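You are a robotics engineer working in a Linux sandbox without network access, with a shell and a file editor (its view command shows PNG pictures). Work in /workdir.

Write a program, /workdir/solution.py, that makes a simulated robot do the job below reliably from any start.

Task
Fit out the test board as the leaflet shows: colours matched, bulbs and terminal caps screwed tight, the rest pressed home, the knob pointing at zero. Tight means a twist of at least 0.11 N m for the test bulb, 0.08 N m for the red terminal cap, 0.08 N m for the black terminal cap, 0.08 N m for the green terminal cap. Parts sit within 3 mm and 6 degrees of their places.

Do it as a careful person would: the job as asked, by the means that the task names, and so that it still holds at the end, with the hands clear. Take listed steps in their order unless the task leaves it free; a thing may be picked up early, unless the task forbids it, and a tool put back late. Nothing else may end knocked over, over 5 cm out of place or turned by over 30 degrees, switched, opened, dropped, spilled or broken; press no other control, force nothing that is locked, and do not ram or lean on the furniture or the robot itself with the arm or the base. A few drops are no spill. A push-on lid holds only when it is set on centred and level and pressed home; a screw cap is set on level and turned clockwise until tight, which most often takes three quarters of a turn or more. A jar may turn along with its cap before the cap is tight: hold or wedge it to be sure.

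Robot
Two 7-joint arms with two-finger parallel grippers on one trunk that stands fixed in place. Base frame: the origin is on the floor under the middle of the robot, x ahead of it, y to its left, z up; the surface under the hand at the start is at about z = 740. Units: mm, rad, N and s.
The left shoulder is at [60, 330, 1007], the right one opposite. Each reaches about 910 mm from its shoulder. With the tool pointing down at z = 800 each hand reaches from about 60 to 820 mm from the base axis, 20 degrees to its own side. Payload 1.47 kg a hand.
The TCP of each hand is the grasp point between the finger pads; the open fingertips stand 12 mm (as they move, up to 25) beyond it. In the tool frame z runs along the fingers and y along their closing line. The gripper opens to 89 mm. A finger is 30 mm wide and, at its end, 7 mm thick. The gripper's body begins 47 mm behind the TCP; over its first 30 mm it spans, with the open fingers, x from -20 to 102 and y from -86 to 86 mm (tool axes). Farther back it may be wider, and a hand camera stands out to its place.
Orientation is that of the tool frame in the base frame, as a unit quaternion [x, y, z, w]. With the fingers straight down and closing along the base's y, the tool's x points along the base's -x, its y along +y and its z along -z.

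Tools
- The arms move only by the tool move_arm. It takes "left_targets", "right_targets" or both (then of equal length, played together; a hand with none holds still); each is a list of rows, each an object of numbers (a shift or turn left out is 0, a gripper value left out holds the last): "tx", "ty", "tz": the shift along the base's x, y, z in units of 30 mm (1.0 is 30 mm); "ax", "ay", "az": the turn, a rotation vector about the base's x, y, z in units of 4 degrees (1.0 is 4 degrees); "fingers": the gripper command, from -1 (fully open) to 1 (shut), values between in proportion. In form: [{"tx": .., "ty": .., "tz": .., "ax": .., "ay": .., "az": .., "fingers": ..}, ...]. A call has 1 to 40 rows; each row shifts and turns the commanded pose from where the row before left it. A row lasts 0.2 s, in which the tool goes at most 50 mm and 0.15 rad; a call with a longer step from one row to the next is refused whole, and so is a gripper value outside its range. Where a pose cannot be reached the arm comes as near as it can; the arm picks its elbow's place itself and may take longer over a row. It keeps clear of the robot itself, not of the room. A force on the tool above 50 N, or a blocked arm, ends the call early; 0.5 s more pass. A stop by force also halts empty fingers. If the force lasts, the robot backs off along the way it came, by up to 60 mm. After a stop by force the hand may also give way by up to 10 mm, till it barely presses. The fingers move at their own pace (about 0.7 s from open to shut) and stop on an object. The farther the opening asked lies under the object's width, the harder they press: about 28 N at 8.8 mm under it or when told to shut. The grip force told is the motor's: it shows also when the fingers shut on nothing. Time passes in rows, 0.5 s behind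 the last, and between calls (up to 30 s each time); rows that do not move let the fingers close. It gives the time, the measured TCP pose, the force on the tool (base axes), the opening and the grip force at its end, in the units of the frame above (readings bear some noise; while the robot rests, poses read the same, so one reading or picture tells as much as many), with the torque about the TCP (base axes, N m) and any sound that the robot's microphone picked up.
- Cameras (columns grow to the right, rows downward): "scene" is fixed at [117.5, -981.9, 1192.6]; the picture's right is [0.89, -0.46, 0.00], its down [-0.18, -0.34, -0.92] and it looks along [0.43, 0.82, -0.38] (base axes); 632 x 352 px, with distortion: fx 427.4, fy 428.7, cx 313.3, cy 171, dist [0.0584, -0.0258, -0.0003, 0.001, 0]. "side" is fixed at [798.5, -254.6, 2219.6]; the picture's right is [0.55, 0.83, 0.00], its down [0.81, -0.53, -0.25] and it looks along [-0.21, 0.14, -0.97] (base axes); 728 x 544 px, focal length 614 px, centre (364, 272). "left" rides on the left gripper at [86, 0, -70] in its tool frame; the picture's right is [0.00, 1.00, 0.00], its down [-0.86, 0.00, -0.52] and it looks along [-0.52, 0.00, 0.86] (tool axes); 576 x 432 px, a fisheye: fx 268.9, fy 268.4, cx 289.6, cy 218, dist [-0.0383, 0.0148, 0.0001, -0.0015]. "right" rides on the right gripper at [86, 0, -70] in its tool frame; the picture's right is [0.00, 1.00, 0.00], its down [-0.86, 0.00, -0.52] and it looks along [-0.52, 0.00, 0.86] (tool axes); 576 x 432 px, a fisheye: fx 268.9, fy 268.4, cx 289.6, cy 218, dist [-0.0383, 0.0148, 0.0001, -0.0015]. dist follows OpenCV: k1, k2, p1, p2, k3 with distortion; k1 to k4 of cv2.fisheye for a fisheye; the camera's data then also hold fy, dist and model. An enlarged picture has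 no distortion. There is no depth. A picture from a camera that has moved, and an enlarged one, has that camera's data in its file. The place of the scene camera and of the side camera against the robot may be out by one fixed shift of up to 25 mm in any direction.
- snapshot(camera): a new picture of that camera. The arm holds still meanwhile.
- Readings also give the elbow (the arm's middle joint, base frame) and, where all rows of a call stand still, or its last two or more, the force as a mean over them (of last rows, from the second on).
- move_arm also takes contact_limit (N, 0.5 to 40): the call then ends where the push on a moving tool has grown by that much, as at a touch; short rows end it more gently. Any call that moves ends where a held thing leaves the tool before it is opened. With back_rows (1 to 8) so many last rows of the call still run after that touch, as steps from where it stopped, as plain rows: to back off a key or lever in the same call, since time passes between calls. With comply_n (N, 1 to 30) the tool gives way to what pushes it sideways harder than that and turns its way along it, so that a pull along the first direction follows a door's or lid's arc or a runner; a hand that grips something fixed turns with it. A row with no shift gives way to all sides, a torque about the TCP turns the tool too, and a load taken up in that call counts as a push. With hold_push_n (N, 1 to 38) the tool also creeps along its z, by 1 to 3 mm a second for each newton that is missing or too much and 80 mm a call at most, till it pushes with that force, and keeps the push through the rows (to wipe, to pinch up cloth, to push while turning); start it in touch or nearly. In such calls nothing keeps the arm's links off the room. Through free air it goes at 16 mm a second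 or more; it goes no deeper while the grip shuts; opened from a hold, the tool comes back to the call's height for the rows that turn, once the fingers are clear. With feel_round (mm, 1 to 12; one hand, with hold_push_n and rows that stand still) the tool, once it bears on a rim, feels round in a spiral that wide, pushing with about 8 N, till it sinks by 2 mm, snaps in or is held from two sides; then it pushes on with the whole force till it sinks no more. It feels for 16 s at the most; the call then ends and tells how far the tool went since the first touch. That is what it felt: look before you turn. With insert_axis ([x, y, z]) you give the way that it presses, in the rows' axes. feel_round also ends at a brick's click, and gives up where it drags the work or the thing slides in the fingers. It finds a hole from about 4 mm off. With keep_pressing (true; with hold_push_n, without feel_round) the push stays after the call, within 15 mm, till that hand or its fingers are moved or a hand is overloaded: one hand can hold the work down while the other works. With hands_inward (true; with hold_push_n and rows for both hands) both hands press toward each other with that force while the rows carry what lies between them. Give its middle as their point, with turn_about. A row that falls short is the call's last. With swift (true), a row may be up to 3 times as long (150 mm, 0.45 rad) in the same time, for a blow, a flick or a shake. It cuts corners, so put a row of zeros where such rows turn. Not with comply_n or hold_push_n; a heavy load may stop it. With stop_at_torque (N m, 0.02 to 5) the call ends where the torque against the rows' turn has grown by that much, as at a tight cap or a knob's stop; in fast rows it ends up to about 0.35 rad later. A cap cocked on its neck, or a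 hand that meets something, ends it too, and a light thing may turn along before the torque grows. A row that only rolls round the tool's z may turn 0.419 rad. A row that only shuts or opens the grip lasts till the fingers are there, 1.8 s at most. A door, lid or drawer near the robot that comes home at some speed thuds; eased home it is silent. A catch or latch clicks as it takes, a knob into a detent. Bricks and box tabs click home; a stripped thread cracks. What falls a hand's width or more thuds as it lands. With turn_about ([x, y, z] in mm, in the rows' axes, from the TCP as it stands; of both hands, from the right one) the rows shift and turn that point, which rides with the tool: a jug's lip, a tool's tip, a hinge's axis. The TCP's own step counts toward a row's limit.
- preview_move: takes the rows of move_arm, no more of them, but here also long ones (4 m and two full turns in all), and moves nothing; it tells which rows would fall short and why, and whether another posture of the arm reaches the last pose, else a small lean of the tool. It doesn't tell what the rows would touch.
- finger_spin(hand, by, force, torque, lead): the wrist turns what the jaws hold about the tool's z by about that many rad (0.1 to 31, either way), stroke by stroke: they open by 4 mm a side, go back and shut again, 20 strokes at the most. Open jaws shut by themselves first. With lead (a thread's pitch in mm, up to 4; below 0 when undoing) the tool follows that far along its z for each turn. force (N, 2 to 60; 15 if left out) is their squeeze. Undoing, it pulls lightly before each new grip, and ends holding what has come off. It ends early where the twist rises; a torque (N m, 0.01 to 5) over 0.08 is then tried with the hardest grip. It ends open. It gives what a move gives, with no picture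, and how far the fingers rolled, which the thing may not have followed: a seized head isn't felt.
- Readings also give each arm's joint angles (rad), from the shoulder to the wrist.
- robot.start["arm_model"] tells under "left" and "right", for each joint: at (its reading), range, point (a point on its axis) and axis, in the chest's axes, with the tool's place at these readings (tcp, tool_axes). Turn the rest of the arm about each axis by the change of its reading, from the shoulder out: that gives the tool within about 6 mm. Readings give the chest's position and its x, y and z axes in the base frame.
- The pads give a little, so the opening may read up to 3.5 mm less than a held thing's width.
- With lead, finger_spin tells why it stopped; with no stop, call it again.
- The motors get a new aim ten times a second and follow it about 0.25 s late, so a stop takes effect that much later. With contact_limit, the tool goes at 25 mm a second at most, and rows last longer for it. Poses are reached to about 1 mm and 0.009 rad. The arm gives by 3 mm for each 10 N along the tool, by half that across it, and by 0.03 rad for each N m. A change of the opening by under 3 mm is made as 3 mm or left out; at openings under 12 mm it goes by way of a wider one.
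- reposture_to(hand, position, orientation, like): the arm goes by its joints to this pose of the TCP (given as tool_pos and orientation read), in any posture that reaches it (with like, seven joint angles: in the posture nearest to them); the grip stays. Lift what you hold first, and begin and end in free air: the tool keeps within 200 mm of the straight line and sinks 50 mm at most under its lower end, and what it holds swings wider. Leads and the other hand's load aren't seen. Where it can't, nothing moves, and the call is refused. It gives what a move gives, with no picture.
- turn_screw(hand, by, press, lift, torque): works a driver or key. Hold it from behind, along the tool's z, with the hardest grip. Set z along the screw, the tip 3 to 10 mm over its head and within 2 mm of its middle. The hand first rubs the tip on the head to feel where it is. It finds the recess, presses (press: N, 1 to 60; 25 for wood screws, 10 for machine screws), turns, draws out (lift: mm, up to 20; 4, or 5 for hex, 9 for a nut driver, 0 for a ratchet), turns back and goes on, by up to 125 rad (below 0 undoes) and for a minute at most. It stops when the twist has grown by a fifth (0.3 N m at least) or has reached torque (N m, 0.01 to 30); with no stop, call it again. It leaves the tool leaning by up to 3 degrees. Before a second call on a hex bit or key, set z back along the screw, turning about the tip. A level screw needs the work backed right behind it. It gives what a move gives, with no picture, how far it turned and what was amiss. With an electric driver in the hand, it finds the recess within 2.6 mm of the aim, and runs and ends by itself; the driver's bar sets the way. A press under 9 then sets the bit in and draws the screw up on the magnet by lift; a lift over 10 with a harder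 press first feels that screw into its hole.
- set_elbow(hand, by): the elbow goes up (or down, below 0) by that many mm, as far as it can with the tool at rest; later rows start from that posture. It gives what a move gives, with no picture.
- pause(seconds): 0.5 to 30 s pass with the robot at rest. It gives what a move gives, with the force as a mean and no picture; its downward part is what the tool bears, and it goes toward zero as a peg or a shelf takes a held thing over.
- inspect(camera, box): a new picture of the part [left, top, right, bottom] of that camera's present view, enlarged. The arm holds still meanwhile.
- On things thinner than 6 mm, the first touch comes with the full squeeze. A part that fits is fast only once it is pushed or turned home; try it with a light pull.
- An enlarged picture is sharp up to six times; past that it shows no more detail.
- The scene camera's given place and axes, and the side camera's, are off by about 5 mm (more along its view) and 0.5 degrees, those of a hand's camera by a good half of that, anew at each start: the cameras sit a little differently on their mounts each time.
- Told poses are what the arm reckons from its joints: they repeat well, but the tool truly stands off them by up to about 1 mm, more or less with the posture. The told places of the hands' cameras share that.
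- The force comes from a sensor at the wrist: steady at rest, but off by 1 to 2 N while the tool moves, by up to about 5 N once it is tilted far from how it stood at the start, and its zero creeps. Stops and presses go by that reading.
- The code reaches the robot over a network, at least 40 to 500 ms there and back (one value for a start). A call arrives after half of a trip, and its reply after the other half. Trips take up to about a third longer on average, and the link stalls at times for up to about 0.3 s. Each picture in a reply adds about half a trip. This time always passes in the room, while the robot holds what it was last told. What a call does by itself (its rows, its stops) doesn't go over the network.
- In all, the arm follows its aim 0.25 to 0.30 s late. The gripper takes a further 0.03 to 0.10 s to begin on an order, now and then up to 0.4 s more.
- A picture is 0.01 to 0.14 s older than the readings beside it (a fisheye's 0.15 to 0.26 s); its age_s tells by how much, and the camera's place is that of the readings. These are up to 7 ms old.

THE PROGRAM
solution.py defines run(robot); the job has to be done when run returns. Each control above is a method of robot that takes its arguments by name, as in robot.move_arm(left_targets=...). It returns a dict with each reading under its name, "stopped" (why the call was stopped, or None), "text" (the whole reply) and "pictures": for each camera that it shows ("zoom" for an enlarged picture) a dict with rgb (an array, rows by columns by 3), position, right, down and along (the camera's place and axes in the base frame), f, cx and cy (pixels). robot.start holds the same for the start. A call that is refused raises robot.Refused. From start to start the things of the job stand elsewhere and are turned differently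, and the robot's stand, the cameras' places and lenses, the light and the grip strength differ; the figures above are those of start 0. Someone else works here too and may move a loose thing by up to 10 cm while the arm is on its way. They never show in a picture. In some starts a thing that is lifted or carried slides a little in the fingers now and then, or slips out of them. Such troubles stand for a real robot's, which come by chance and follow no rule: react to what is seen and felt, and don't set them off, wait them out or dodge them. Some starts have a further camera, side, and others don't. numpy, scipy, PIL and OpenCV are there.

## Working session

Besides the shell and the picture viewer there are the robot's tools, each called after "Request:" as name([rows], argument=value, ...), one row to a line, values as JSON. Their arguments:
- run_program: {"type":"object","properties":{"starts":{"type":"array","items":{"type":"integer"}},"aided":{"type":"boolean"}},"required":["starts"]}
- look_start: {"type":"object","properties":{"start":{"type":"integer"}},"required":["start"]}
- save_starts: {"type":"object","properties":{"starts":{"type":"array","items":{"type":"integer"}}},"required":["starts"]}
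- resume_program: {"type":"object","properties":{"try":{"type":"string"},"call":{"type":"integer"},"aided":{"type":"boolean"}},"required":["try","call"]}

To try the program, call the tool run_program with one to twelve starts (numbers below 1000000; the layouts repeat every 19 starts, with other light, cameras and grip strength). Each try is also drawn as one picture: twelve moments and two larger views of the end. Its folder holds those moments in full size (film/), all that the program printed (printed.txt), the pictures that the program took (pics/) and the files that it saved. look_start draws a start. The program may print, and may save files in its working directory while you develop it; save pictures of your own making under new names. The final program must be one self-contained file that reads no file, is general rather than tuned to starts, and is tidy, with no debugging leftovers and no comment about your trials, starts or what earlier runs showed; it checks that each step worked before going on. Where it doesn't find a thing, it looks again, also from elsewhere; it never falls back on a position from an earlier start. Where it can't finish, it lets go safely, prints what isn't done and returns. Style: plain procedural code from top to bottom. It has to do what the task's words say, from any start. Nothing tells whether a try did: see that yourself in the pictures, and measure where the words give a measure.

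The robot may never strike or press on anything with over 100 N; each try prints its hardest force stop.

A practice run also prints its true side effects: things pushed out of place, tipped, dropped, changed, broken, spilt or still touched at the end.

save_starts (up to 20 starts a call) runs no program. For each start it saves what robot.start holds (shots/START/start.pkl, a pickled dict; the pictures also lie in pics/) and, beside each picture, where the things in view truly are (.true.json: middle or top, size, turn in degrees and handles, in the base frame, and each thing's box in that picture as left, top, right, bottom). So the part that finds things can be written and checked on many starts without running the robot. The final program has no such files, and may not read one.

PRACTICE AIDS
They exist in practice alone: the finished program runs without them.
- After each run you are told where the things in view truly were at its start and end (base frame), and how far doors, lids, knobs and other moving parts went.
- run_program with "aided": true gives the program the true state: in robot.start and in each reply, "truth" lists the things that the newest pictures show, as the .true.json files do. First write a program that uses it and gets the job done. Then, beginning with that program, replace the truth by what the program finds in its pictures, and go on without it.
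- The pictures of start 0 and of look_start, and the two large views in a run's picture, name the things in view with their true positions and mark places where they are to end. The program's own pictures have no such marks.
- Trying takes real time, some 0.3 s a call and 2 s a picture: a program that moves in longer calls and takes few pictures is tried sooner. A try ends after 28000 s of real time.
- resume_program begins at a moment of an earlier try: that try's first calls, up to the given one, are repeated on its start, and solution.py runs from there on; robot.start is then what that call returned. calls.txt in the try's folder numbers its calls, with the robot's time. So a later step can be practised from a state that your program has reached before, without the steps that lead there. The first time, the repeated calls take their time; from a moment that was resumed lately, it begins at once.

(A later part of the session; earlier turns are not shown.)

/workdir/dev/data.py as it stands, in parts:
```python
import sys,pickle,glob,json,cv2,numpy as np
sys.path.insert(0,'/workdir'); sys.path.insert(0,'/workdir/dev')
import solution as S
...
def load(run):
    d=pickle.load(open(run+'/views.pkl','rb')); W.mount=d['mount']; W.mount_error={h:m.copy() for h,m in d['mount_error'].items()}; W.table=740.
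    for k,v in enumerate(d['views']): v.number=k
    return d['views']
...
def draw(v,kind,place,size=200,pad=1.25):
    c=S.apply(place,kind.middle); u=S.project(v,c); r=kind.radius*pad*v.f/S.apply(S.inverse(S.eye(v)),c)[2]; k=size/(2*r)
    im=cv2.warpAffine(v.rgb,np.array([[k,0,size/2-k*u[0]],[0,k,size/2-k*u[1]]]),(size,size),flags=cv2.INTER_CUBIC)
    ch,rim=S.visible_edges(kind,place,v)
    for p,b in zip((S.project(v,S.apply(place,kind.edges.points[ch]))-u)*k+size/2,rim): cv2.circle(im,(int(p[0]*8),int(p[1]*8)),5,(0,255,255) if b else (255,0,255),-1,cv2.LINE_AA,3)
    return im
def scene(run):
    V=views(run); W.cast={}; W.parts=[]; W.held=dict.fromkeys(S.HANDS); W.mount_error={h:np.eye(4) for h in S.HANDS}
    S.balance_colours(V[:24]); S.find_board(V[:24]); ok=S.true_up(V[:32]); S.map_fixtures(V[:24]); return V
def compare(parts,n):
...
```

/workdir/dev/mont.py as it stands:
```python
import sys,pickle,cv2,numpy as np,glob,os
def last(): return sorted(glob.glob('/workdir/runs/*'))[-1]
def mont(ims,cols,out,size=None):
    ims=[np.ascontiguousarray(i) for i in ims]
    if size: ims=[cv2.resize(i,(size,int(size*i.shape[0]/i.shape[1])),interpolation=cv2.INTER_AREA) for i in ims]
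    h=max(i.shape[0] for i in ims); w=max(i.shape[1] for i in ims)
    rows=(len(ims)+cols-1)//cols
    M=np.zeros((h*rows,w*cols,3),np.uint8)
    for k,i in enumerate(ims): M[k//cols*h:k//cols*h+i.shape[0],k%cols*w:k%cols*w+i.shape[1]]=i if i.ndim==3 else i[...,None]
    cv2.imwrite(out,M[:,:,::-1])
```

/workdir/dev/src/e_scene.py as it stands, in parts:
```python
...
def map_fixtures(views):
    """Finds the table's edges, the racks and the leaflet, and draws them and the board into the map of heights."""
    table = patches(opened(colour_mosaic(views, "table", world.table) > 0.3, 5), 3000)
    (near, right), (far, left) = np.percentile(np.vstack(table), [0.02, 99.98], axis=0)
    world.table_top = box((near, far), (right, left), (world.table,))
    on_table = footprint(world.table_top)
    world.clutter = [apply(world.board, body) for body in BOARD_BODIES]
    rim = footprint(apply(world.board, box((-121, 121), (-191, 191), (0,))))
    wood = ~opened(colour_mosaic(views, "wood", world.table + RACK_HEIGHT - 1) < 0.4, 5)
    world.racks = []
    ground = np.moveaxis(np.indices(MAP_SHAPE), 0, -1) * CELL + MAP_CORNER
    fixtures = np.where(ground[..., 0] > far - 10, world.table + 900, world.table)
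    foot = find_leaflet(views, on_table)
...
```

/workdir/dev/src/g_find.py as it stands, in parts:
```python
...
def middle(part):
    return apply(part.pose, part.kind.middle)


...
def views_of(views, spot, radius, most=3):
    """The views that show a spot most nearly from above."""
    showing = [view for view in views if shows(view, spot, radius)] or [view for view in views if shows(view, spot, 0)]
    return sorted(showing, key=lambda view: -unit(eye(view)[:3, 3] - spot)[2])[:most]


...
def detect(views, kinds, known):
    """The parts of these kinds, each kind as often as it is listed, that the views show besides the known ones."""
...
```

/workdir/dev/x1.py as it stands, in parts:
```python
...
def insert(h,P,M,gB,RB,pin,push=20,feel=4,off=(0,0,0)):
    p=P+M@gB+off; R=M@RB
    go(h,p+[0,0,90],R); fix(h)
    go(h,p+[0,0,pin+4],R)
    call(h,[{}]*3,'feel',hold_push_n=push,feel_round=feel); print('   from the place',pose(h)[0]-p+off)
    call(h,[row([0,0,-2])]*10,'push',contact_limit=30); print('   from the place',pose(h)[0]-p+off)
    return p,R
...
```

Request:
run_program(starts=[0,1,2,3,4,5,6,7,8,9])

```text
start 0: the program ran to its end; ended at 157 s after 72 calls; force stops 0; side effects: none; picture: runs/012_start0/film.png
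truly, at the start (base frame, mm): test bulb middle [682.0, 314.0, 759.0], turned 134.0 degrees; test bulb middle [727.0, 92.0, 759.0], turned 22.0 degrees; fuse carrier middle [353.0, -230.0, 752.0], turned 28.0 degrees; fuse carrier middle [809.0, -402.0, 752.0], turned -63.0 degrees; black capacitor middle [352.0, 219.0, 752.0], turned 66.0 degrees; shorting link middle [377.0, -90.0, 746.0], turned 131.0 degrees; yellow capacitor middle [750.0, 236.0, 753.0], turned -98.0 degrees; shorting link middle [383.0, 406.0, 746.0], turned 158.0 degrees; blue capacitor middle [312.0, 41.0, 755.0], turned 123.0 degrees; shorting link middle [584.0, 431.0, 746.0], turned 65.0 degrees; red capacitor middle [533.0, 172.0, 756.0], turned 55.0 degrees; shorting link middle [512.0, 399.0, 746.0], turned 169.0 degrees; regulator knob middle [403.0, -356.0, 749.0], turned -16.0 degrees; orange lens middle [678.0, -295.0, 748.0], turned -98.0 degrees; green lens middle [505.0, -600.0, 748.0], turned -159.0 degrees; red terminal cap middle [533.0, -312.0, 749.0], turned 167.0 degrees
truly, at the end (base frame, mm): test bulb middle [682.0, 314.0, 759.0], turned 134.0 degrees; test bulb middle [727.0, 92.0, 759.0], turned 22.0 degrees; fuse carrier middle [353.0, -230.0, 752.0], turned 28.0 degrees; fuse carrier middle [809.0, -402.0, 752.0], turned -63.0 degrees; black capacitor middle [352.0, 219.0, 752.0], turned 66.0 degrees; shorting link middle [377.0, -90.0, 746.0], turned 131.0 degrees; yellow capacitor middle [750.0, 236.0, 753.0], turned -98.0 degrees; shorting link middle [383.0, 406.0, 746.0], turned 158.0 degrees; blue capacitor middle [312.0, 41.0, 755.0], turned 123.0 degrees; shorting link middle [584.0, 431.0, 746.0], turned 65.0 degrees; red capacitor middle [533.0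, 172.0, 756.0], turned 55.0 degrees; shorting link middle [512.0, 399.0, 746.0], turned 169.0 degrees; regulator knob middle [403.0, -356.0, 749.0], turned -16.0 degrees; orange lens middle [678.0, -295.0, 748.0], turned -98.0 degrees; green lens middle [505.0, -600.0, 748.0], turned -159.0 degrees; red terminal cap middle [533.0, -312.0, 749.0], turned 167.0 degrees
cpu 7

start 1: the program ran to its end; ended at 154 s after 71 calls; force stops 0; side effects: none; picture: runs/012_start1/film.png
truly, at the start (base frame, mm): test bulb middle [853.0, 258.0, 759.0], turned 64.0 degrees; test bulb middle [779.0, 150.0, 759.0], turned -40.0 degrees; fuse carrier middle [553.0, -390.0, 752.0], turned 111.0 degrees; fuse carrier middle [467.0, -291.0, 752.0], turned -52.0 degrees; black capacitor middle [699.0, 126.0, 752.0], turned -105.0 degrees; shorting link middle [447.0, 69.0, 746.0], turned -75.0 degrees; yellow capacitor middle [601.0, 135.0, 753.0], turned 96.0 degrees; shorting link middle [778.0, 391.0, 746.0], turned 28.0 degrees; blue capacitor middle [813.0, 38.0, 755.0], turned 149.0 degrees; shorting link middle [564.0, 402.0, 746.0], turned -123.0 degrees; red capacitor middle [441.0, 185.0, 756.0], turned -59.0 degrees; shorting link middle [543.0, 107.0, 746.0], turned -98.0 degrees; regulator knob middle [512.0, -465.0, 749.0], turned -40.0 degrees; orange lens middle [597.0, -490.0, 748.0], turned -23.0 degrees; green lens middle [622.0, -579.0, 748.0], turned 117.0 degrees; red terminal cap middle [586.0, -308.0, 749.0], turned -104.0 degrees
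truly, at the end (base frame, mm): test bulb middle [853.0, 258.0, 759.0], turned 64.0 degrees; test bulb middle [779.0, 150.0, 759.0], turned -40.0 degrees; fuse carrier middle [553.0, -390.0, 752.0], turned 111.0 degrees; fuse carrier middle [467.0, -291.0, 752.0], turned -52.0 degrees; black capacitor middle [699.0, 126.0, 752.0], turned -105.0 degrees; shorting link middle [447.0, 69.0, 746.0], turned -75.0 degrees; yellow capacitor middle [601.0, 135.0, 753.0], turned 96.0 degrees; shorting link middle [778.0, 391.0, 746.0], turned 28.0 degrees; blue capacitor middle [813.0, 38.0, 755.0], turned 149.0 degrees; shorting link middle [564.0, 402.0, 746.0], turned -123.0 degrees; red capacitor middle [441.0, 185.0, 756.0], turned -59.0 degrees; shorting link middle [543.0, 107.0, 746.0], turned -98.0 degrees; regulator knob middle [512.0, -465.0, 749.0], turned -40.0 degrees; orange lens middle [597.0, -490.0, 748.0], turned -23.0 degrees; green lens middle [622.0, -579.0, 748.0], turned 117.0 degrees; red terminal cap middle [586.0, -308.0, 749.0], turned -104.0 degrees
cpu 7

start 2: the program ran to its end; ended at 128 s after 73 calls; force stops 0; side effects: none; picture: runs/012_start2/film.png
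truly, at the start (base frame, mm): test bulb middle [674.0, 181.0, 759.0], turned 100.0 degrees; test bulb middle [634.0, 134.0, 759.0], turned 165.0 degrees; fuse carrier middle [639.0, -200.0, 752.0], turned -176.0 degrees; fuse carrier middle [678.0, -336.0, 752.0], turned 30.0 degrees; black capacitor middle [338.0, 50.0, 752.0], turned -125.0 degrees; shorting link middle [295.0, 348.0, 746.0], turned 68.0 degrees; yellow capacitor middle [532.0, 100.0, 753.0], turned 68.0 degrees; shorting link middle [670.0, 354.0, 746.0], turned -30.0 degrees; blue capacitor middle [323.0, -30.0, 755.0], turned -160.0 degrees; shorting link middle [293.0, -240.0, 746.0], turned -26.0 degrees; red capacitor middle [664.0, 40.0, 756.0], turned 143.0 degrees; shorting link middle [646.0, -42.0, 746.0], turned -165.0 degrees; regulator knob middle [379.0, -356.0, 749.0], turned -111.0 degrees; orange lens middle [737.0, -464.0, 748.0], turned 165.0 degrees; green lens middle [400.0, -501.0, 748.0], turned 86.0 degrees; red terminal cap middle [431.0, -308.0, 749.0], turned 144.0 degrees
truly, at the end (base frame, mm): test bulb middle [674.0, 181.0, 759.0], turned 100.0 degrees; test bulb middle [634.0, 134.0, 759.0], turned 165.0 degrees; fuse carrier middle [639.0, -200.0, 752.0], turned -176.0 degrees; fuse carrier middle [678.0, -336.0, 752.0], turned 30.0 degrees; black capacitor middle [338.0, 50.0, 752.0], turned -125.0 degrees; shorting link middle [295.0, 348.0, 746.0], turned 68.0 degrees; yellow capacitor middle [532.0, 100.0, 753.0], turned 68.0 degrees; shorting link middle [670.0, 354.0, 746.0], turned -30.0 degrees; blue capacitor middle [323.0, -30.0, 755.0], turned -160.0 degrees; shorting link middle [293.0, -240.0, 746.0], turned -26.0 degrees; red capacitor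 middle [664.0, 40.0, 756.0], turned 143.0 degrees; shorting link middle [646.0, -42.0, 746.0], turned -165.0 degrees; regulator knob middle [379.0, -356.0, 749.0], turned -111.0 degrees; orange lens middle [737.0, -464.0, 748.0], turned 165.0 degrees; green lens middle [400.0, -501.0, 748.0], turned 86.0 degrees; red terminal cap middle [431.0, -308.0, 749.0], turned 144.0 degrees
cpu 7

start 3: the program ran to its end; ended at 126 s after 72 calls; force stops 0; side effects: none; picture: runs/012_start3/film.png
truly, at the start (base frame, mm): test bulb middle [729.0, 316.0, 759.0], turned -168.0 degrees; test bulb middle [610.0, 185.0, 782.0], turned -90.0 degrees; fuse carrier middle [427.0, -464.0, 752.0], turned 122.0 degrees; fuse carrier middle [593.0, -575.0, 752.0], turned -87.0 degrees; black capacitor middle [461.0, 410.0, 752.0], turned 97.0 degrees; shorting link middle [746.0, 179.0, 746.0], turned 119.0 degrees; yellow capacitor middle [327.0, 50.0, 753.0], turned 143.0 degrees; shorting link middle [579.0, 339.0, 746.0], turned 112.0 degrees; blue capacitor middle [463.0, 107.0, 755.0], turned -89.0 degrees; shorting link middle [371.0, 385.0, 746.0], turned -159.0 degrees; red capacitor middle [321.0, 257.0, 756.0], turned 27.0 degrees; shorting link middle [334.0, 146.0, 746.0], turned -152.0 degrees; regulator knob middle [504.0, -447.0, 749.0], turned -100.0 degrees; orange lens middle [380.0, -372.0, 748.0], turned -155.0 degrees; green lens middle [376.0, -334.0, 748.0], turned 146.0 degrees; red terminal cap middle [347.0, -285.0, 749.0], turned 33.0 degrees
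truly, at the end (base frame, mm): test bulb middle [729.0, 316.0, 759.0], turned -168.0 degrees; test bulb middle [610.0, 185.0, 782.0], turned -90.0 degrees; fuse carrier middle [427.0, -464.0, 752.0], turned 122.0 degrees; fuse carrier middle [593.0, -575.0, 752.0], turned -87.0 degrees; black capacitor middle [461.0, 410.0, 752.0], turned 97.0 degrees; shorting link middle [746.0, 179.0, 746.0], turned 119.0 degrees; yellow capacitor middle [327.0, 50.0, 753.0], turned 143.0 degrees; shorting link middle [579.0, 339.0, 746.0], turned 112.0 degrees; blue capacitor middle [463.0, 107.0, 755.0], turned -89.0 degrees; shorting link middle [371.0, 385.0, 746.0], turned -159.0 degrees; red capacitor middle [321.0, 257.0, 756.0], turned 27.0 degrees; shorting link middle [334.0, 146.0, 746.0], turned -152.0 degrees; regulator knob middle [504.0, -447.0, 749.0], turned -100.0 degrees; orange lens middle [380.0, -372.0, 748.0], turned -155.0 degrees; green lens middle [376.0, -334.0, 748.0], turned 146.0 degrees; red terminal cap middle [347.0, -285.0, 749.0], turned 33.0 degrees
cpu 6

start 4: the program ran to its end; ended at 87 s after 58 calls; force stops 0; side effects: none; picture: runs/012_start4/film.png
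truly, at the start (base frame, mm): test bulb middle [739.0, 418.0, 764.0], turned -38.0 degrees; test bulb middle [852.0, 343.0, 759.0], turned -13.0 degrees; fuse carrier middle [683.0, -298.0, 754.0], turned -8.0 degrees; fuse carrier middle [404.0, -207.0, 752.0], turned -79.0 degrees; black capacitor middle [527.0, 312.0, 752.0], turned -75.0 degrees; shorting link middle [431.0, 601.0, 746.0], turned -40.0 degrees; yellow capacitor middle [667.0, 313.0, 753.0], turned 68.0 degrees; shorting link middle [513.0, 562.0, 746.0], turned -14.0 degrees; blue capacitor middle [715.0, 289.0, 755.0], turned 84.0 degrees; shorting link middle [652.0, 588.0, 746.0], turned 155.0 degrees; red capacitor middle [755.0, 544.0, 756.0], turned -58.0 degrees; shorting link middle [404.0, 267.0, 746.0], turned -24.0 degrees; regulator knob middle [476.0, -164.0, 749.0], turned -113.0 degrees; orange lens middle [394.0, -23.0, 748.0], turned -81.0 degrees; green lens middle [664.0, -378.0, 748.0], turned 96.0 degrees; red terminal cap middle [411.0, -102.0, 749.0], turned 99.0 degrees
truly, at the end (base frame, mm): test bulb middle [739.0, 418.0, 764.0], turned -38.0 degrees; test bulb middle [852.0, 343.0, 759.0], turned -13.0 degrees; fuse carrier middle [683.0, -298.0, 754.0], turned -8.0 degrees; fuse carrier middle [404.0, -207.0, 752.0], turned -79.0 degrees; black capacitor middle [527.0, 312.0, 752.0], turned -75.0 degrees; shorting link middle [431.0, 601.0, 746.0], turned -40.0 degrees; yellow capacitor middle [667.0, 313.0, 753.0], turned 68.0 degrees; shorting link middle [513.0, 562.0, 746.0], turned -14.0 degrees; blue capacitor middle [715.0, 289.0, 755.0], turned 84.0 degrees; shorting link middle [652.0, 588.0, 746.0], turned 155.0 degrees; red capacitor middle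 [755.0, 544.0, 756.0], turned -58.0 degrees; shorting link middle [404.0, 267.0, 746.0], turned -24.0 degrees; regulator knob middle [476.0, -164.0, 749.0], turned -113.0 degrees; orange lens middle [394.0, -23.0, 748.0], turned -81.0 degrees; green lens middle [664.0, -378.0, 748.0], turned 96.0 degrees; red terminal cap middle [411.0, -102.0, 749.0], turned 99.0 degrees
Traceback (most recent call last):
  File "solution.py", line 1176, in run
    job(robot)
    ~~~^^^^^^^
  File "solution.py", line 1136, in run
    log('views', len(get_bearings()))
                     ~~~~~~~~~~~~^^
  File "solution.py", line 859, in get_bearings
    rest(hand)
    ~~~~^^^^^^
  File "solution.py", line 536, in rest
    raise Setback("the " + hand + " hand cannot withdraw")
<run_path>.Setback: the right hand cannot withdraw

cpu 4

start 5: the program ran to its end; ended at 119 s after 72 calls; force stops 0; side effects: none; picture: runs/012_start5/film.png
truly, at the start (base frame, mm): test bulb middle [701.0, 327.0, 759.0], turned 106.0 degrees; test bulb middle [612.0, 217.0, 759.0], turned 49.0 degrees; fuse carrier middle [585.0, -514.0, 752.0], turned 58.0 degrees; fuse carrier middle [344.0, -332.0, 752.0], turned 151.0 degrees; black capacitor middle [740.0, 197.0, 752.0], turned -163.0 degrees; shorting link middle [360.0, 101.0, 746.0], turned 61.0 degrees; yellow capacitor middle [683.0, 418.0, 753.0], turned -89.0 degrees; shorting link middle [416.0, 216.0, 746.0], turned -34.0 degrees; blue capacitor middle [363.0, 13.0, 755.0], turned 95.0 degrees; shorting link middle [392.0, 478.0, 746.0], turned -146.0 degrees; red capacitor middle [526.0, 497.0, 756.0], turned 111.0 degrees; shorting link middle [342.0, 388.0, 746.0], turned 121.0 degrees; regulator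 knob middle [484.0, -317.0, 749.0], turned 73.0 degrees; orange lens middle [360.0, -89.0, 748.0], turned -173.0 degrees; green lens middle [573.0, -239.0, 748.0], turned -157.0 degrees; red terminal cap middle [347.0, -252.0, 749.0], turned 175.0 degrees
truly, at the end (base frame, mm): test bulb middle [701.0, 327.0, 759.0], turned 106.0 degrees; test bulb middle [612.0, 217.0, 759.0], turned 49.0 degrees; fuse carrier middle [585.0, -514.0, 752.0], turned 58.0 degrees; fuse carrier middle [344.0, -332.0, 752.0], turned 151.0 degrees; black capacitor middle [740.0, 197.0, 752.0], turned -163.0 degrees; shorting link middle [360.0, 101.0, 746.0], turned 61.0 degrees; yellow capacitor middle [683.0, 418.0, 753.0], turned -89.0 degrees; shorting link middle [416.0, 216.0, 746.0], turned -34.0 degrees; blue capacitor middle [363.0, 13.0, 755.0], turned 95.0 degrees; shorting link middle [392.0, 478.0, 746.0], turned -146.0 degrees; red capacitor middle [526.0, 497.0, 756.0], turned 111.0 degrees; shorting link middle [342.0, 388.0, 746.0], turned 121.0 degrees; regulator knob middle [484.0, -317.0, 749.0], turned 73.0 degrees; orange lens middle [360.0, -89.0, 748.0], turned -173.0 degrees; green lens middle [573.0, -239.0, 748.0], turned -157.0 degrees; red terminal cap middle [347.0, -252.0, 749.0], turned 175.0 degrees
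cpu 7

start 6: the program ran to its end; ended at 135 s after 72 calls; force stops 0; side effects: none; picture: runs/012_start6/film.png
truly, at the start (base frame, mm): test bulb middle [560.0, 325.0, 782.0], turned -90.0 degrees; test bulb middle [701.0, 272.0, 759.0], turned 29.0 degrees; fuse carrier middle [311.0, -230.0, 752.0], turned 30.0 degrees; fuse carrier middle [536.0, -513.0, 752.0], turned 99.0 degrees; black capacitor middle [521.0, 432.0, 752.0], turned 160.0 degrees; shorting link middle [413.0, 159.0, 746.0], turned -106.0 degrees; yellow capacitor middle [305.0, 408.0, 753.0], turned 61.0 degrees; shorting link middle [288.0, 307.0, 746.0], turned 1.0 degrees; blue capacitor middle [440.0, 423.0, 755.0], turned 139.0 degrees; shorting link middle [699.0, 142.0, 746.0], turned 92.0 degrees; red capacitor middle [311.0, 151.0, 756.0], turned -118.0 degrees; shorting link middle [243.0, -94.0, 746.0], turned -173.0 degrees; regulator knob middle [356.0, -385.0, 749.0], turned -116.0 degrees; orange lens middle [542.0, -286.0, 748.0], turned 175.0 degrees; green lens middle [295.0, -379.0, 748.0], turned 96.0 degrees; red terminal cap middle [381.0, -297.0, 749.0], turned 61.0 degrees
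truly, at the end (base frame, mm): test bulb middle [560.0, 325.0, 782.0], turned -90.0 degrees; test bulb middle [701.0, 272.0, 759.0], turned 29.0 degrees; fuse carrier middle [311.0, -230.0, 752.0], turned 30.0 degrees; fuse carrier middle [536.0, -513.0, 752.0], turned 99.0 degrees; black capacitor middle [521.0, 432.0, 752.0], turned 160.0 degrees; shorting link middle [413.0, 159.0, 746.0], turned -106.0 degrees; yellow capacitor middle [305.0, 408.0, 753.0], turned 61.0 degrees; shorting link middle [288.0, 307.0, 746.0], turned 1.0 degrees; blue capacitor middle [440.0, 423.0, 755.0], turned 139.0 degrees; shorting link middle [699.0, 142.0, 746.0], turned 92.0 degrees; red capacitor middle [311.0, 151.0, 756.0], turned -118.0 degrees; shorting link middle [243.0, -94.0, 746.0], turned -173.0 degrees; regulator knob middle [356.0, -385.0, 749.0], turned -116.0 degrees; orange lens middle [542.0, -286.0, 748.0], turned 175.0 degrees; green lens middle [295.0, -379.0, 748.0], turned 96.0 degrees; red terminal cap middle [381.0, -297.0, 749.0], turned 61.0 degrees
cpu 7

start 7: the program ran to its end; ended at 145 s after 73 calls; force stops 0; side effects: none; picture: runs/012_start7/film.png
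truly, at the start (base frame, mm): test bulb middle [739.0, 583.0, 759.0], turned -154.0 degrees; test bulb middle [660.0, 385.0, 782.0], turned -90.0 degrees; fuse carrier middle [745.0, -139.0, 752.0], turned -22.0 degrees; fuse carrier middle [628.0, -386.0, 752.0], turned -176.0 degrees; black capacitor middle [396.0, 461.0, 752.0], turned -71.0 degrees; shorting link middle [414.0, 299.0, 746.0], turned -102.0 degrees; yellow capacitor middle [419.0, 52.0, 753.0], turned -97.0 degrees; shorting link middle [378.0, 384.0, 746.0], turned 44.0 degrees; blue capacitor middle [425.0, 225.0, 755.0], turned -111.0 degrees; shorting link middle [731.0, 328.0, 746.0], turned 74.0 degrees; red capacitor middle [468.0, 553.0, 756.0], turned 127.0 degrees; shorting link middle [727.0, 175.0, 746.0], turned 143.0 degrees; regulator knob middle [542.0, -297.0, 749.0], turned 94.0 degrees; orange lens middle [496.0, -252.0, 748.0], turned 27.0 degrees; green lens middle [447.0, -162.0, 748.0], turned 74.0 degrees; red terminal cap middle [415.0, -209.0, 749.0], turned -72.0 degrees
truly, at the end (base frame, mm): test bulb middle [739.0, 583.0, 759.0], turned -154.0 degrees; test bulb middle [660.0, 385.0, 782.0], turned -90.0 degrees; fuse carrier middle [745.0, -139.0, 752.0], turned -22.0 degrees; fuse carrier middle [628.0, -386.0, 752.0], turned -176.0 degrees; black capacitor middle [396.0, 461.0, 752.0], turned -71.0 degrees; shorting link middle [414.0, 299.0, 746.0], turned -102.0 degrees; yellow capacitor middle [419.0, 52.0, 753.0], turned -97.0 degrees; shorting link middle [378.0, 384.0, 746.0], turned 44.0 degrees; blue capacitor middle [425.0, 225.0, 755.0], turned -111.0 degrees; shorting link middle [731.0, 328.0, 746.0], turned 74.0 degrees; red capacitor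 middle [468.0, 553.0, 756.0], turned 127.0 degrees; shorting link middle [727.0, 175.0, 746.0], turned 143.0 degrees; regulator knob middle [542.0, -297.0, 749.0], turned 94.0 degrees; orange lens middle [496.0, -252.0, 748.0], turned 27.0 degrees; green lens middle [447.0, -162.0, 748.0], turned 74.0 degrees; red terminal cap middle [415.0, -209.0, 749.0], turned -72.0 degrees
cpu 7

start 8: the program ran to its end; ended at 84 s after 60 calls; force stops 0; side effects: none; picture: runs/012_start8/film.png
truly, at the start (base frame, mm): test bulb middle [841.0, 262.0, 759.0], turned -34.0 degrees; test bulb middle [734.0, 291.0, 758.0], turned 61.0 degrees; fuse carrier middle [386.0, -306.0, 752.0], turned -2.0 degrees; fuse carrier middle [443.0, -244.0, 752.0], turned -168.0 degrees; black capacitor middle [795.0, 412.0, 752.0], turned 11.0 degrees; shorting link middle [390.0, 282.0, 746.0], turned 10.0 degrees; yellow capacitor middle [473.0, 531.0, 753.0], turned 178.0 degrees; shorting link middle [433.0, 39.0, 746.0], turned -15.0 degrees; blue capacitor middle [578.0, 536.0, 755.0], turned -82.0 degrees; shorting link middle [422.0, 124.0, 746.0], turned 124.0 degrees; red capacitor middle [676.0, 527.0, 756.0], turned 21.0 degrees; shorting link middle [412.0, 205.0, 746.0], turned 176.0 degrees; regulator knob middle [517.0, -247.0, 749.0], turned -103.0 degrees; orange lens middle [374.0, -106.0, 748.0], turned -131.0 degrees; green lens middle [440.0, -330.0, 748.0], turned -178.0 degrees; red terminal cap middle [420.0, -67.0, 749.0], turned 101.0 degrees
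truly, at the end (base frame, mm): test bulb middle [841.0, 262.0, 759.0], turned -34.0 degrees; test bulb middle [734.0, 291.0, 758.0], turned 61.0 degrees; fuse carrier middle [386.0, -306.0, 752.0], turned -2.0 degrees; fuse carrier middle [443.0, -244.0, 752.0], turned -168.0 degrees; black capacitor middle [795.0, 412.0, 752.0], turned 11.0 degrees; shorting link middle [390.0, 282.0, 746.0], turned 10.0 degrees; yellow capacitor middle [473.0, 531.0, 753.0], turned 178.0 degrees; shorting link middle [433.0, 39.0, 746.0], turned -15.0 degrees; blue capacitor middle [578.0, 536.0, 755.0], turned -82.0 degrees; shorting link middle [422.0, 124.0, 746.0], turned 124.0 degrees; red capacitor middle [676.0, 527.0, 756.0], turned 21.0 degrees; shorting link middle [412.0, 205.0, 746.0], turned 176.0 degrees; regulator knob middle [517.0, -247.0, 749.0], turned -103.0 degrees; orange lens middle [374.0, -106.0, 748.0], turned -131.0 degrees; green lens middle [440.0, -330.0, 748.0], turned -178.0 degrees; red terminal cap middle [420.0, -67.0, 749.0], turned 101.0 degrees
Traceback (most recent call last):
  File "solution.py", line 1176, in run
    job(robot)
    ~~~^^^^^^^
  File "solution.py", line 1136, in run
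    log('views', len(get_bearings()))
                     ~~~~~~~~~~~~^^
  File "solution.py", line 859, in get_bearings
    rest(hand)
    ~~~~^^^^^^
  File "solution.py", line 536, in rest
    raise Setback("the " + hand + " hand cannot withdraw")
<run_path>.Setback: the right hand cannot withdraw

cpu 4

start 9: the program ran to its end; ended at 118 s after 72 calls; force stops 0; side effects: none; picture: runs/012_start9/film.png
truly, at the start (base frame, mm): test bulb middle [587.0, 373.0, 759.0], turned 166.0 degrees; test bulb middle [710.0, 185.0, 782.0], turned -90.0 degrees; fuse carrier middle [662.0, -323.0, 752.0], turned -21.0 degrees; fuse carrier middle [459.0, -185.0, 752.0], turned -6.0 degrees; black capacitor middle [570.0, 131.0, 752.0], turned 87.0 degrees; shorting link middle [820.0, 228.0, 746.0], turned -123.0 degrees; yellow capacitor middle [627.0, 128.0, 753.0], turned 116.0 degrees; shorting link middle [846.0, 157.0, 746.0], turned 150.0 degrees; blue capacitor middle [450.0, 113.0, 755.0], turned -2.0 degrees; shorting link middle [766.0, 116.0, 746.0], turned -109.0 degrees; red capacitor middle [412.0, 39.0, 756.0], turned 105.0 degrees; shorting link middle [836.0, 70.0, 746.0], turned 149.0 degrees; regulator knob middle [598.0, -436.0, 749.0], turned -74.0 degrees; orange lens middle [469.0, -289.0, 748.0], turned -107.0 degrees; green lens middle [442.0, -328.0, 748.0], turned -145.0 degrees; red terminal cap middle [516.0, -332.0, 749.0], turned -114.0 degrees
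truly, at the end (base frame, mm): test bulb middle [587.0, 373.0, 759.0], turned 166.0 degrees; test bulb middle [710.0, 185.0, 782.0], turned -90.0 degrees; fuse carrier middle [662.0, -323.0, 752.0], turned -21.0 degrees; fuse carrier middle [459.0, -185.0, 752.0], turned -6.0 degrees; black capacitor middle [570.0, 131.0, 752.0], turned 87.0 degrees; shorting link middle [820.0, 228.0, 746.0], turned -123.0 degrees; yellow capacitor middle [627.0, 128.0, 753.0], turned 116.0 degrees; shorting link middle [846.0, 157.0, 746.0], turned 150.0 degrees; blue capacitor middle [450.0, 113.0, 755.0], turned -2.0 degrees; shorting link middle [766.0, 116.0, 746.0], turned -109.0 degrees; red capacitor middle [412.0, 39.0, 756.0], turned 105.0 degrees; shorting link middle [836.0, 70.0, 746.0], turned 149.0 degrees; regulator knob middle [598.0, -436.0, 749.0], turned -74.0 degrees; orange lens middle [469.0, -289.0, 748.0], turned -107.0 degrees; green lens middle [442.0, -328.0, 748.0], turned -145.0 degrees; red terminal cap middle [516.0, -332.0, 749.0], turned -114.0 degrees
cpu 7
```

```bash
cd /workdir && tail -n +1 runs/012_start4/log.txt | cut -c1-200 | grep -v "^ \|Trace" | tail -8; grep -h "true_up" runs/012_*/log.txt | awk 'NR%2==0' | cut -c1-170; grep -h "short\|failed" runs/012_*/log.txt | cut -c1-200
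cat > dev/evaldet.py <<'E'
import sys; sys.path.insert(0,'/workdir/dev')
from data import *
import time,re
for run in sys.argv[1:]:
    n=int(run.split('start')[-1])
    V=scene(run)[:24]; t=time.time()
    P=S.detect(V,[k for k,_ in S.STEPS],[])
    c=compare(P,n); e=np.array([d for _,d in c])
    print(n,len(P),round(time.time()-t),'median',np.median(e,0).round(1),'bad',[(a,b.round(1).tolist()) for a,b in c if np.abs(b).max()>2],'minfit',[(p.kind.name,round(p.fit,2)) for p in P if p.fit<.7],flush=True)
    pickle.dump(dict(parts=[(p.kind.name,p.pose) for p in P],world={k:getattr(W,k) for k in('board','table','fixtures','racks','clutter','table_top','cast','mount','mount_error')}),open(f'/workdir/dev/scene{n%19}.pkl','wb'))
    mont([draw(S.views_of(V,S.middle(p),p.kind.radius,1)[0],p.kind,p.pose,110) for p in sorted(P,key=lambda p:[k.name for k in S.KINDS].index(p.kind.name))],18,f'/workdir/pics/det{n%19}.png')
E
export OMP_NUM_THREADS=1; python3 dev/evaldet.py runs/012_start{0,1,2,3,4} & python3 dev/evaldet.py runs/012_start{5,6,7,8,9}; wait
```

```text
[58 87]    > move_arm right {} [527.9  92.5 883.8] F [0.4, -0.1, 0.0] w 88.70 right hand out of reach, approached as far as the arm can: row 8 (row 8: the arm is stretched; short by 11.0 mm and 0.105 
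[58 87] short right 33.28 20.05 [-2.3  -1.26  2.05  0.48 -1.92 -1.41  2.03] [ 0.58  0.63  0.08  1.39  0.21  1.04 -1.3 ]
[58 87] look failed [539.6  162.   787.53]
[58 87] look failed [539.6  162.   787.53]
[58 87] look failed [539.6  162.   787.53]
[58 87] look failed [539.6  162.   787.53]
<run_path>.Setback: the right hand cannot withdraw

[72 156] true_up 12 217 0.11 [524.68 -54.52 772.02] [-0.07 -0.3  -0.4   1.11  0.13  0.19 -0.04 -0.75  0.32 -1.01 -0.14 -0.01  0.36] 0.87
[71 154] true_up 13 228 0.11 [ 625.1  -104.82  772.07] [-0.07  3.21 -1.81  3.17 -0.05  0.2   0.12 -2.24 -0.37  4.57 -0.    0.25 -0.09] 0.70
[73 128] true_up 13 231 0.12 [ 474.58 -105.11  772.09] [-0.02  1.24  0.16 -2.57 -0.18 -0.26  0.26 -1.61 -0.41  0.44 -0.02  0.13  0.33] 0.39
[72 126] true_up 13 224 0.12 [ 525.06 -104.84  771.69] [ 0.05  3.44 -2.43 -3.85 -0.04 -0.36  0.03 -1.03  0.71  3.88  0.01 -0.17  0.27] 0.35
[72 119] true_up 12 217 0.15 [525.16  -4.8  771.66] [ 0.03  1.91  0.04 -9.37 -0.09 -0.04  0.08 -1.98 -1.84 -0.58  0.29 -0.   -0.28] 1.14
[72 135] true_up 12 221 0.15 [474.99 -55.17 771.88] [-0.02  2.15  2.49  2.05 -0.02  0.11 -0.12 -1.46  2.12  7.32 -0.06 -0.11 -0.25] 0.47
[73 145] true_up 10 198 0.12 [575.65  96.02 771.82] [ 0.1   1.75 -1.15  2.72 -0.25 -0.11 -0.1  -1.28 -1.1   1.95  0.01  0.07 -0.24] 0.55
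[72 118] true_up 13 231 0.14 [ 625.18 -104.55  772.25] [ 0.04 -1.31  0.59  0.08 -0.19 -0.13  0.19 -1.1  -1.25 -0.86 -0.09 -0.19  0.06] 1.03
[58 87]    > move_arm right {} [527.9  92.5 883.8] F [0.4, -0.1, 0.0] w 88.70 right hand out of reach, approached as far as the arm can: row 8 (row 8: the arm is stretched; short by 11.0 mm and 0.105 
[58 87] short right 33.28 20.05 [-2.3  -1.26  2.05  0.48 -1.92 -1.41  2.03] [ 0.58  0.63  0.08  1.39  0.21  1.04 -1.3 ]
[58 87] look failed [539.6  162.   787.53]
[58 87] look failed [539.6  162.   787.53]
[58 87] look failed [539.6  162.   787.53]
[58 87] look failed [539.6  162.   787.53]
[55 76] short right 3.37 0.21 [-1.55 -0.63  2.53  1.72 -0.42  0.92  1.19] [ 1.24  0.55 -0.17  1.69 -0.7   1.03  1.35]
[60 84]    > move_arm right {} [538.6  55.9 881. ] F [-0.2, 0.1, 0.2] w 88.80 right hand out of reach, approached as far as the arm can: row 12 (row 12: the arm is stretched; short by 11.0 mm and 0.12
[60 84] short right 61.82 46.03 [-2.29 -1.38  1.53  0.51 -1.49 -1.58  1.59] [ 0.56  0.98  0.04  0.76  0.18  1.53 -2.1 ]
[60 84] look failed [535.6  106.   787.53]
[60 84] look failed [535.6  106.   787.53]
[60 84] look failed [535.6  106.   787.53]
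[60 84] look failed [535.6  106.   787.53]
0 17 22 median [-0.1  0.8  0.4] bad [('black capacitor', [3.2, 8.6, 0.2]), ('blue capacitor', [-0.7, 0.8, 2.3]), ('orange lens', [99.0, 99.0, 99.0])] minfit []
5 17 22 median [-0.1 -0.2 -0.1] bad [('orange lens', [99.0, 99.0, 99.0])] minfit []
1 18 20 median [0.3 0.  0.4] bad [] minfit []
6 17 25 median [-0.6 -0.7  0.2] bad [('orange lens', [99.0, 99.0, 99.0])] minfit [('link', 0.62)]
7 17 20 median [0.8 0.9 0.1] bad [('bulb', [-1.0, 2.4, 0.4]), ('orange lens', [99.0, 99.0, 99.0])] minfit []
2 18 27 median [-0.1  0.1  0.3] bad [('bulb', [3.4, -8.4, 1.3]), ('orange lens', [-189.7, 565.8, 0.2])] minfit [('bulb', 0.53), ('orange lens', 0.5)]
8 16 22 median [-1.4  2.  -0. ] bad [('bulb', [-1.5, 3.2, 0.3]), ('bulb', [-2.8, 1.9, 1.0]), ('fuse', [-0.1, 2.6, -0.1]), ('black capacitor', [-2.4, 1.6, 0.6]), ('link', [-2.3, 1.9, -0.2]), ('yellow capacitor', [-3.1, 0.5, 0.7]), ('link', [-0.8, 2.5, -0.3]), ('blue capacitor', [-3.0, 1.7, -0.3]), ('link', [-1.2, 2.9, -0.4]), ('red capacitor', [-2.6, 1.7, -0.0]), ('link', [-2.0, 2.3, -0.3]), ('knob', [0.2, 2.5, 0.1]), ('orange lens', [99.0, 99.0, 99.0]), ('red terminal cap', [-0.1, 2.2, -0.0])] minfit [('fuse', 0.65)]
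3 16 22 median [ 0.3 -0.2  0. ] bad [('orange lens', [99.0, 99.0, 99.0])] minfit []
9 17 21 median [-0.1  0.6  0.6] bad [('orange lens', [99.0, 99.0, 99.0])] minfit []
4 17 20 median [0.  0.3 0.1] bad [('yellow capacitor', [4.2, 8.1, 0.6]), ('orange lens', [275.1, 322.1, -0.1])] minfit [('orange lens', 0.5)]
```

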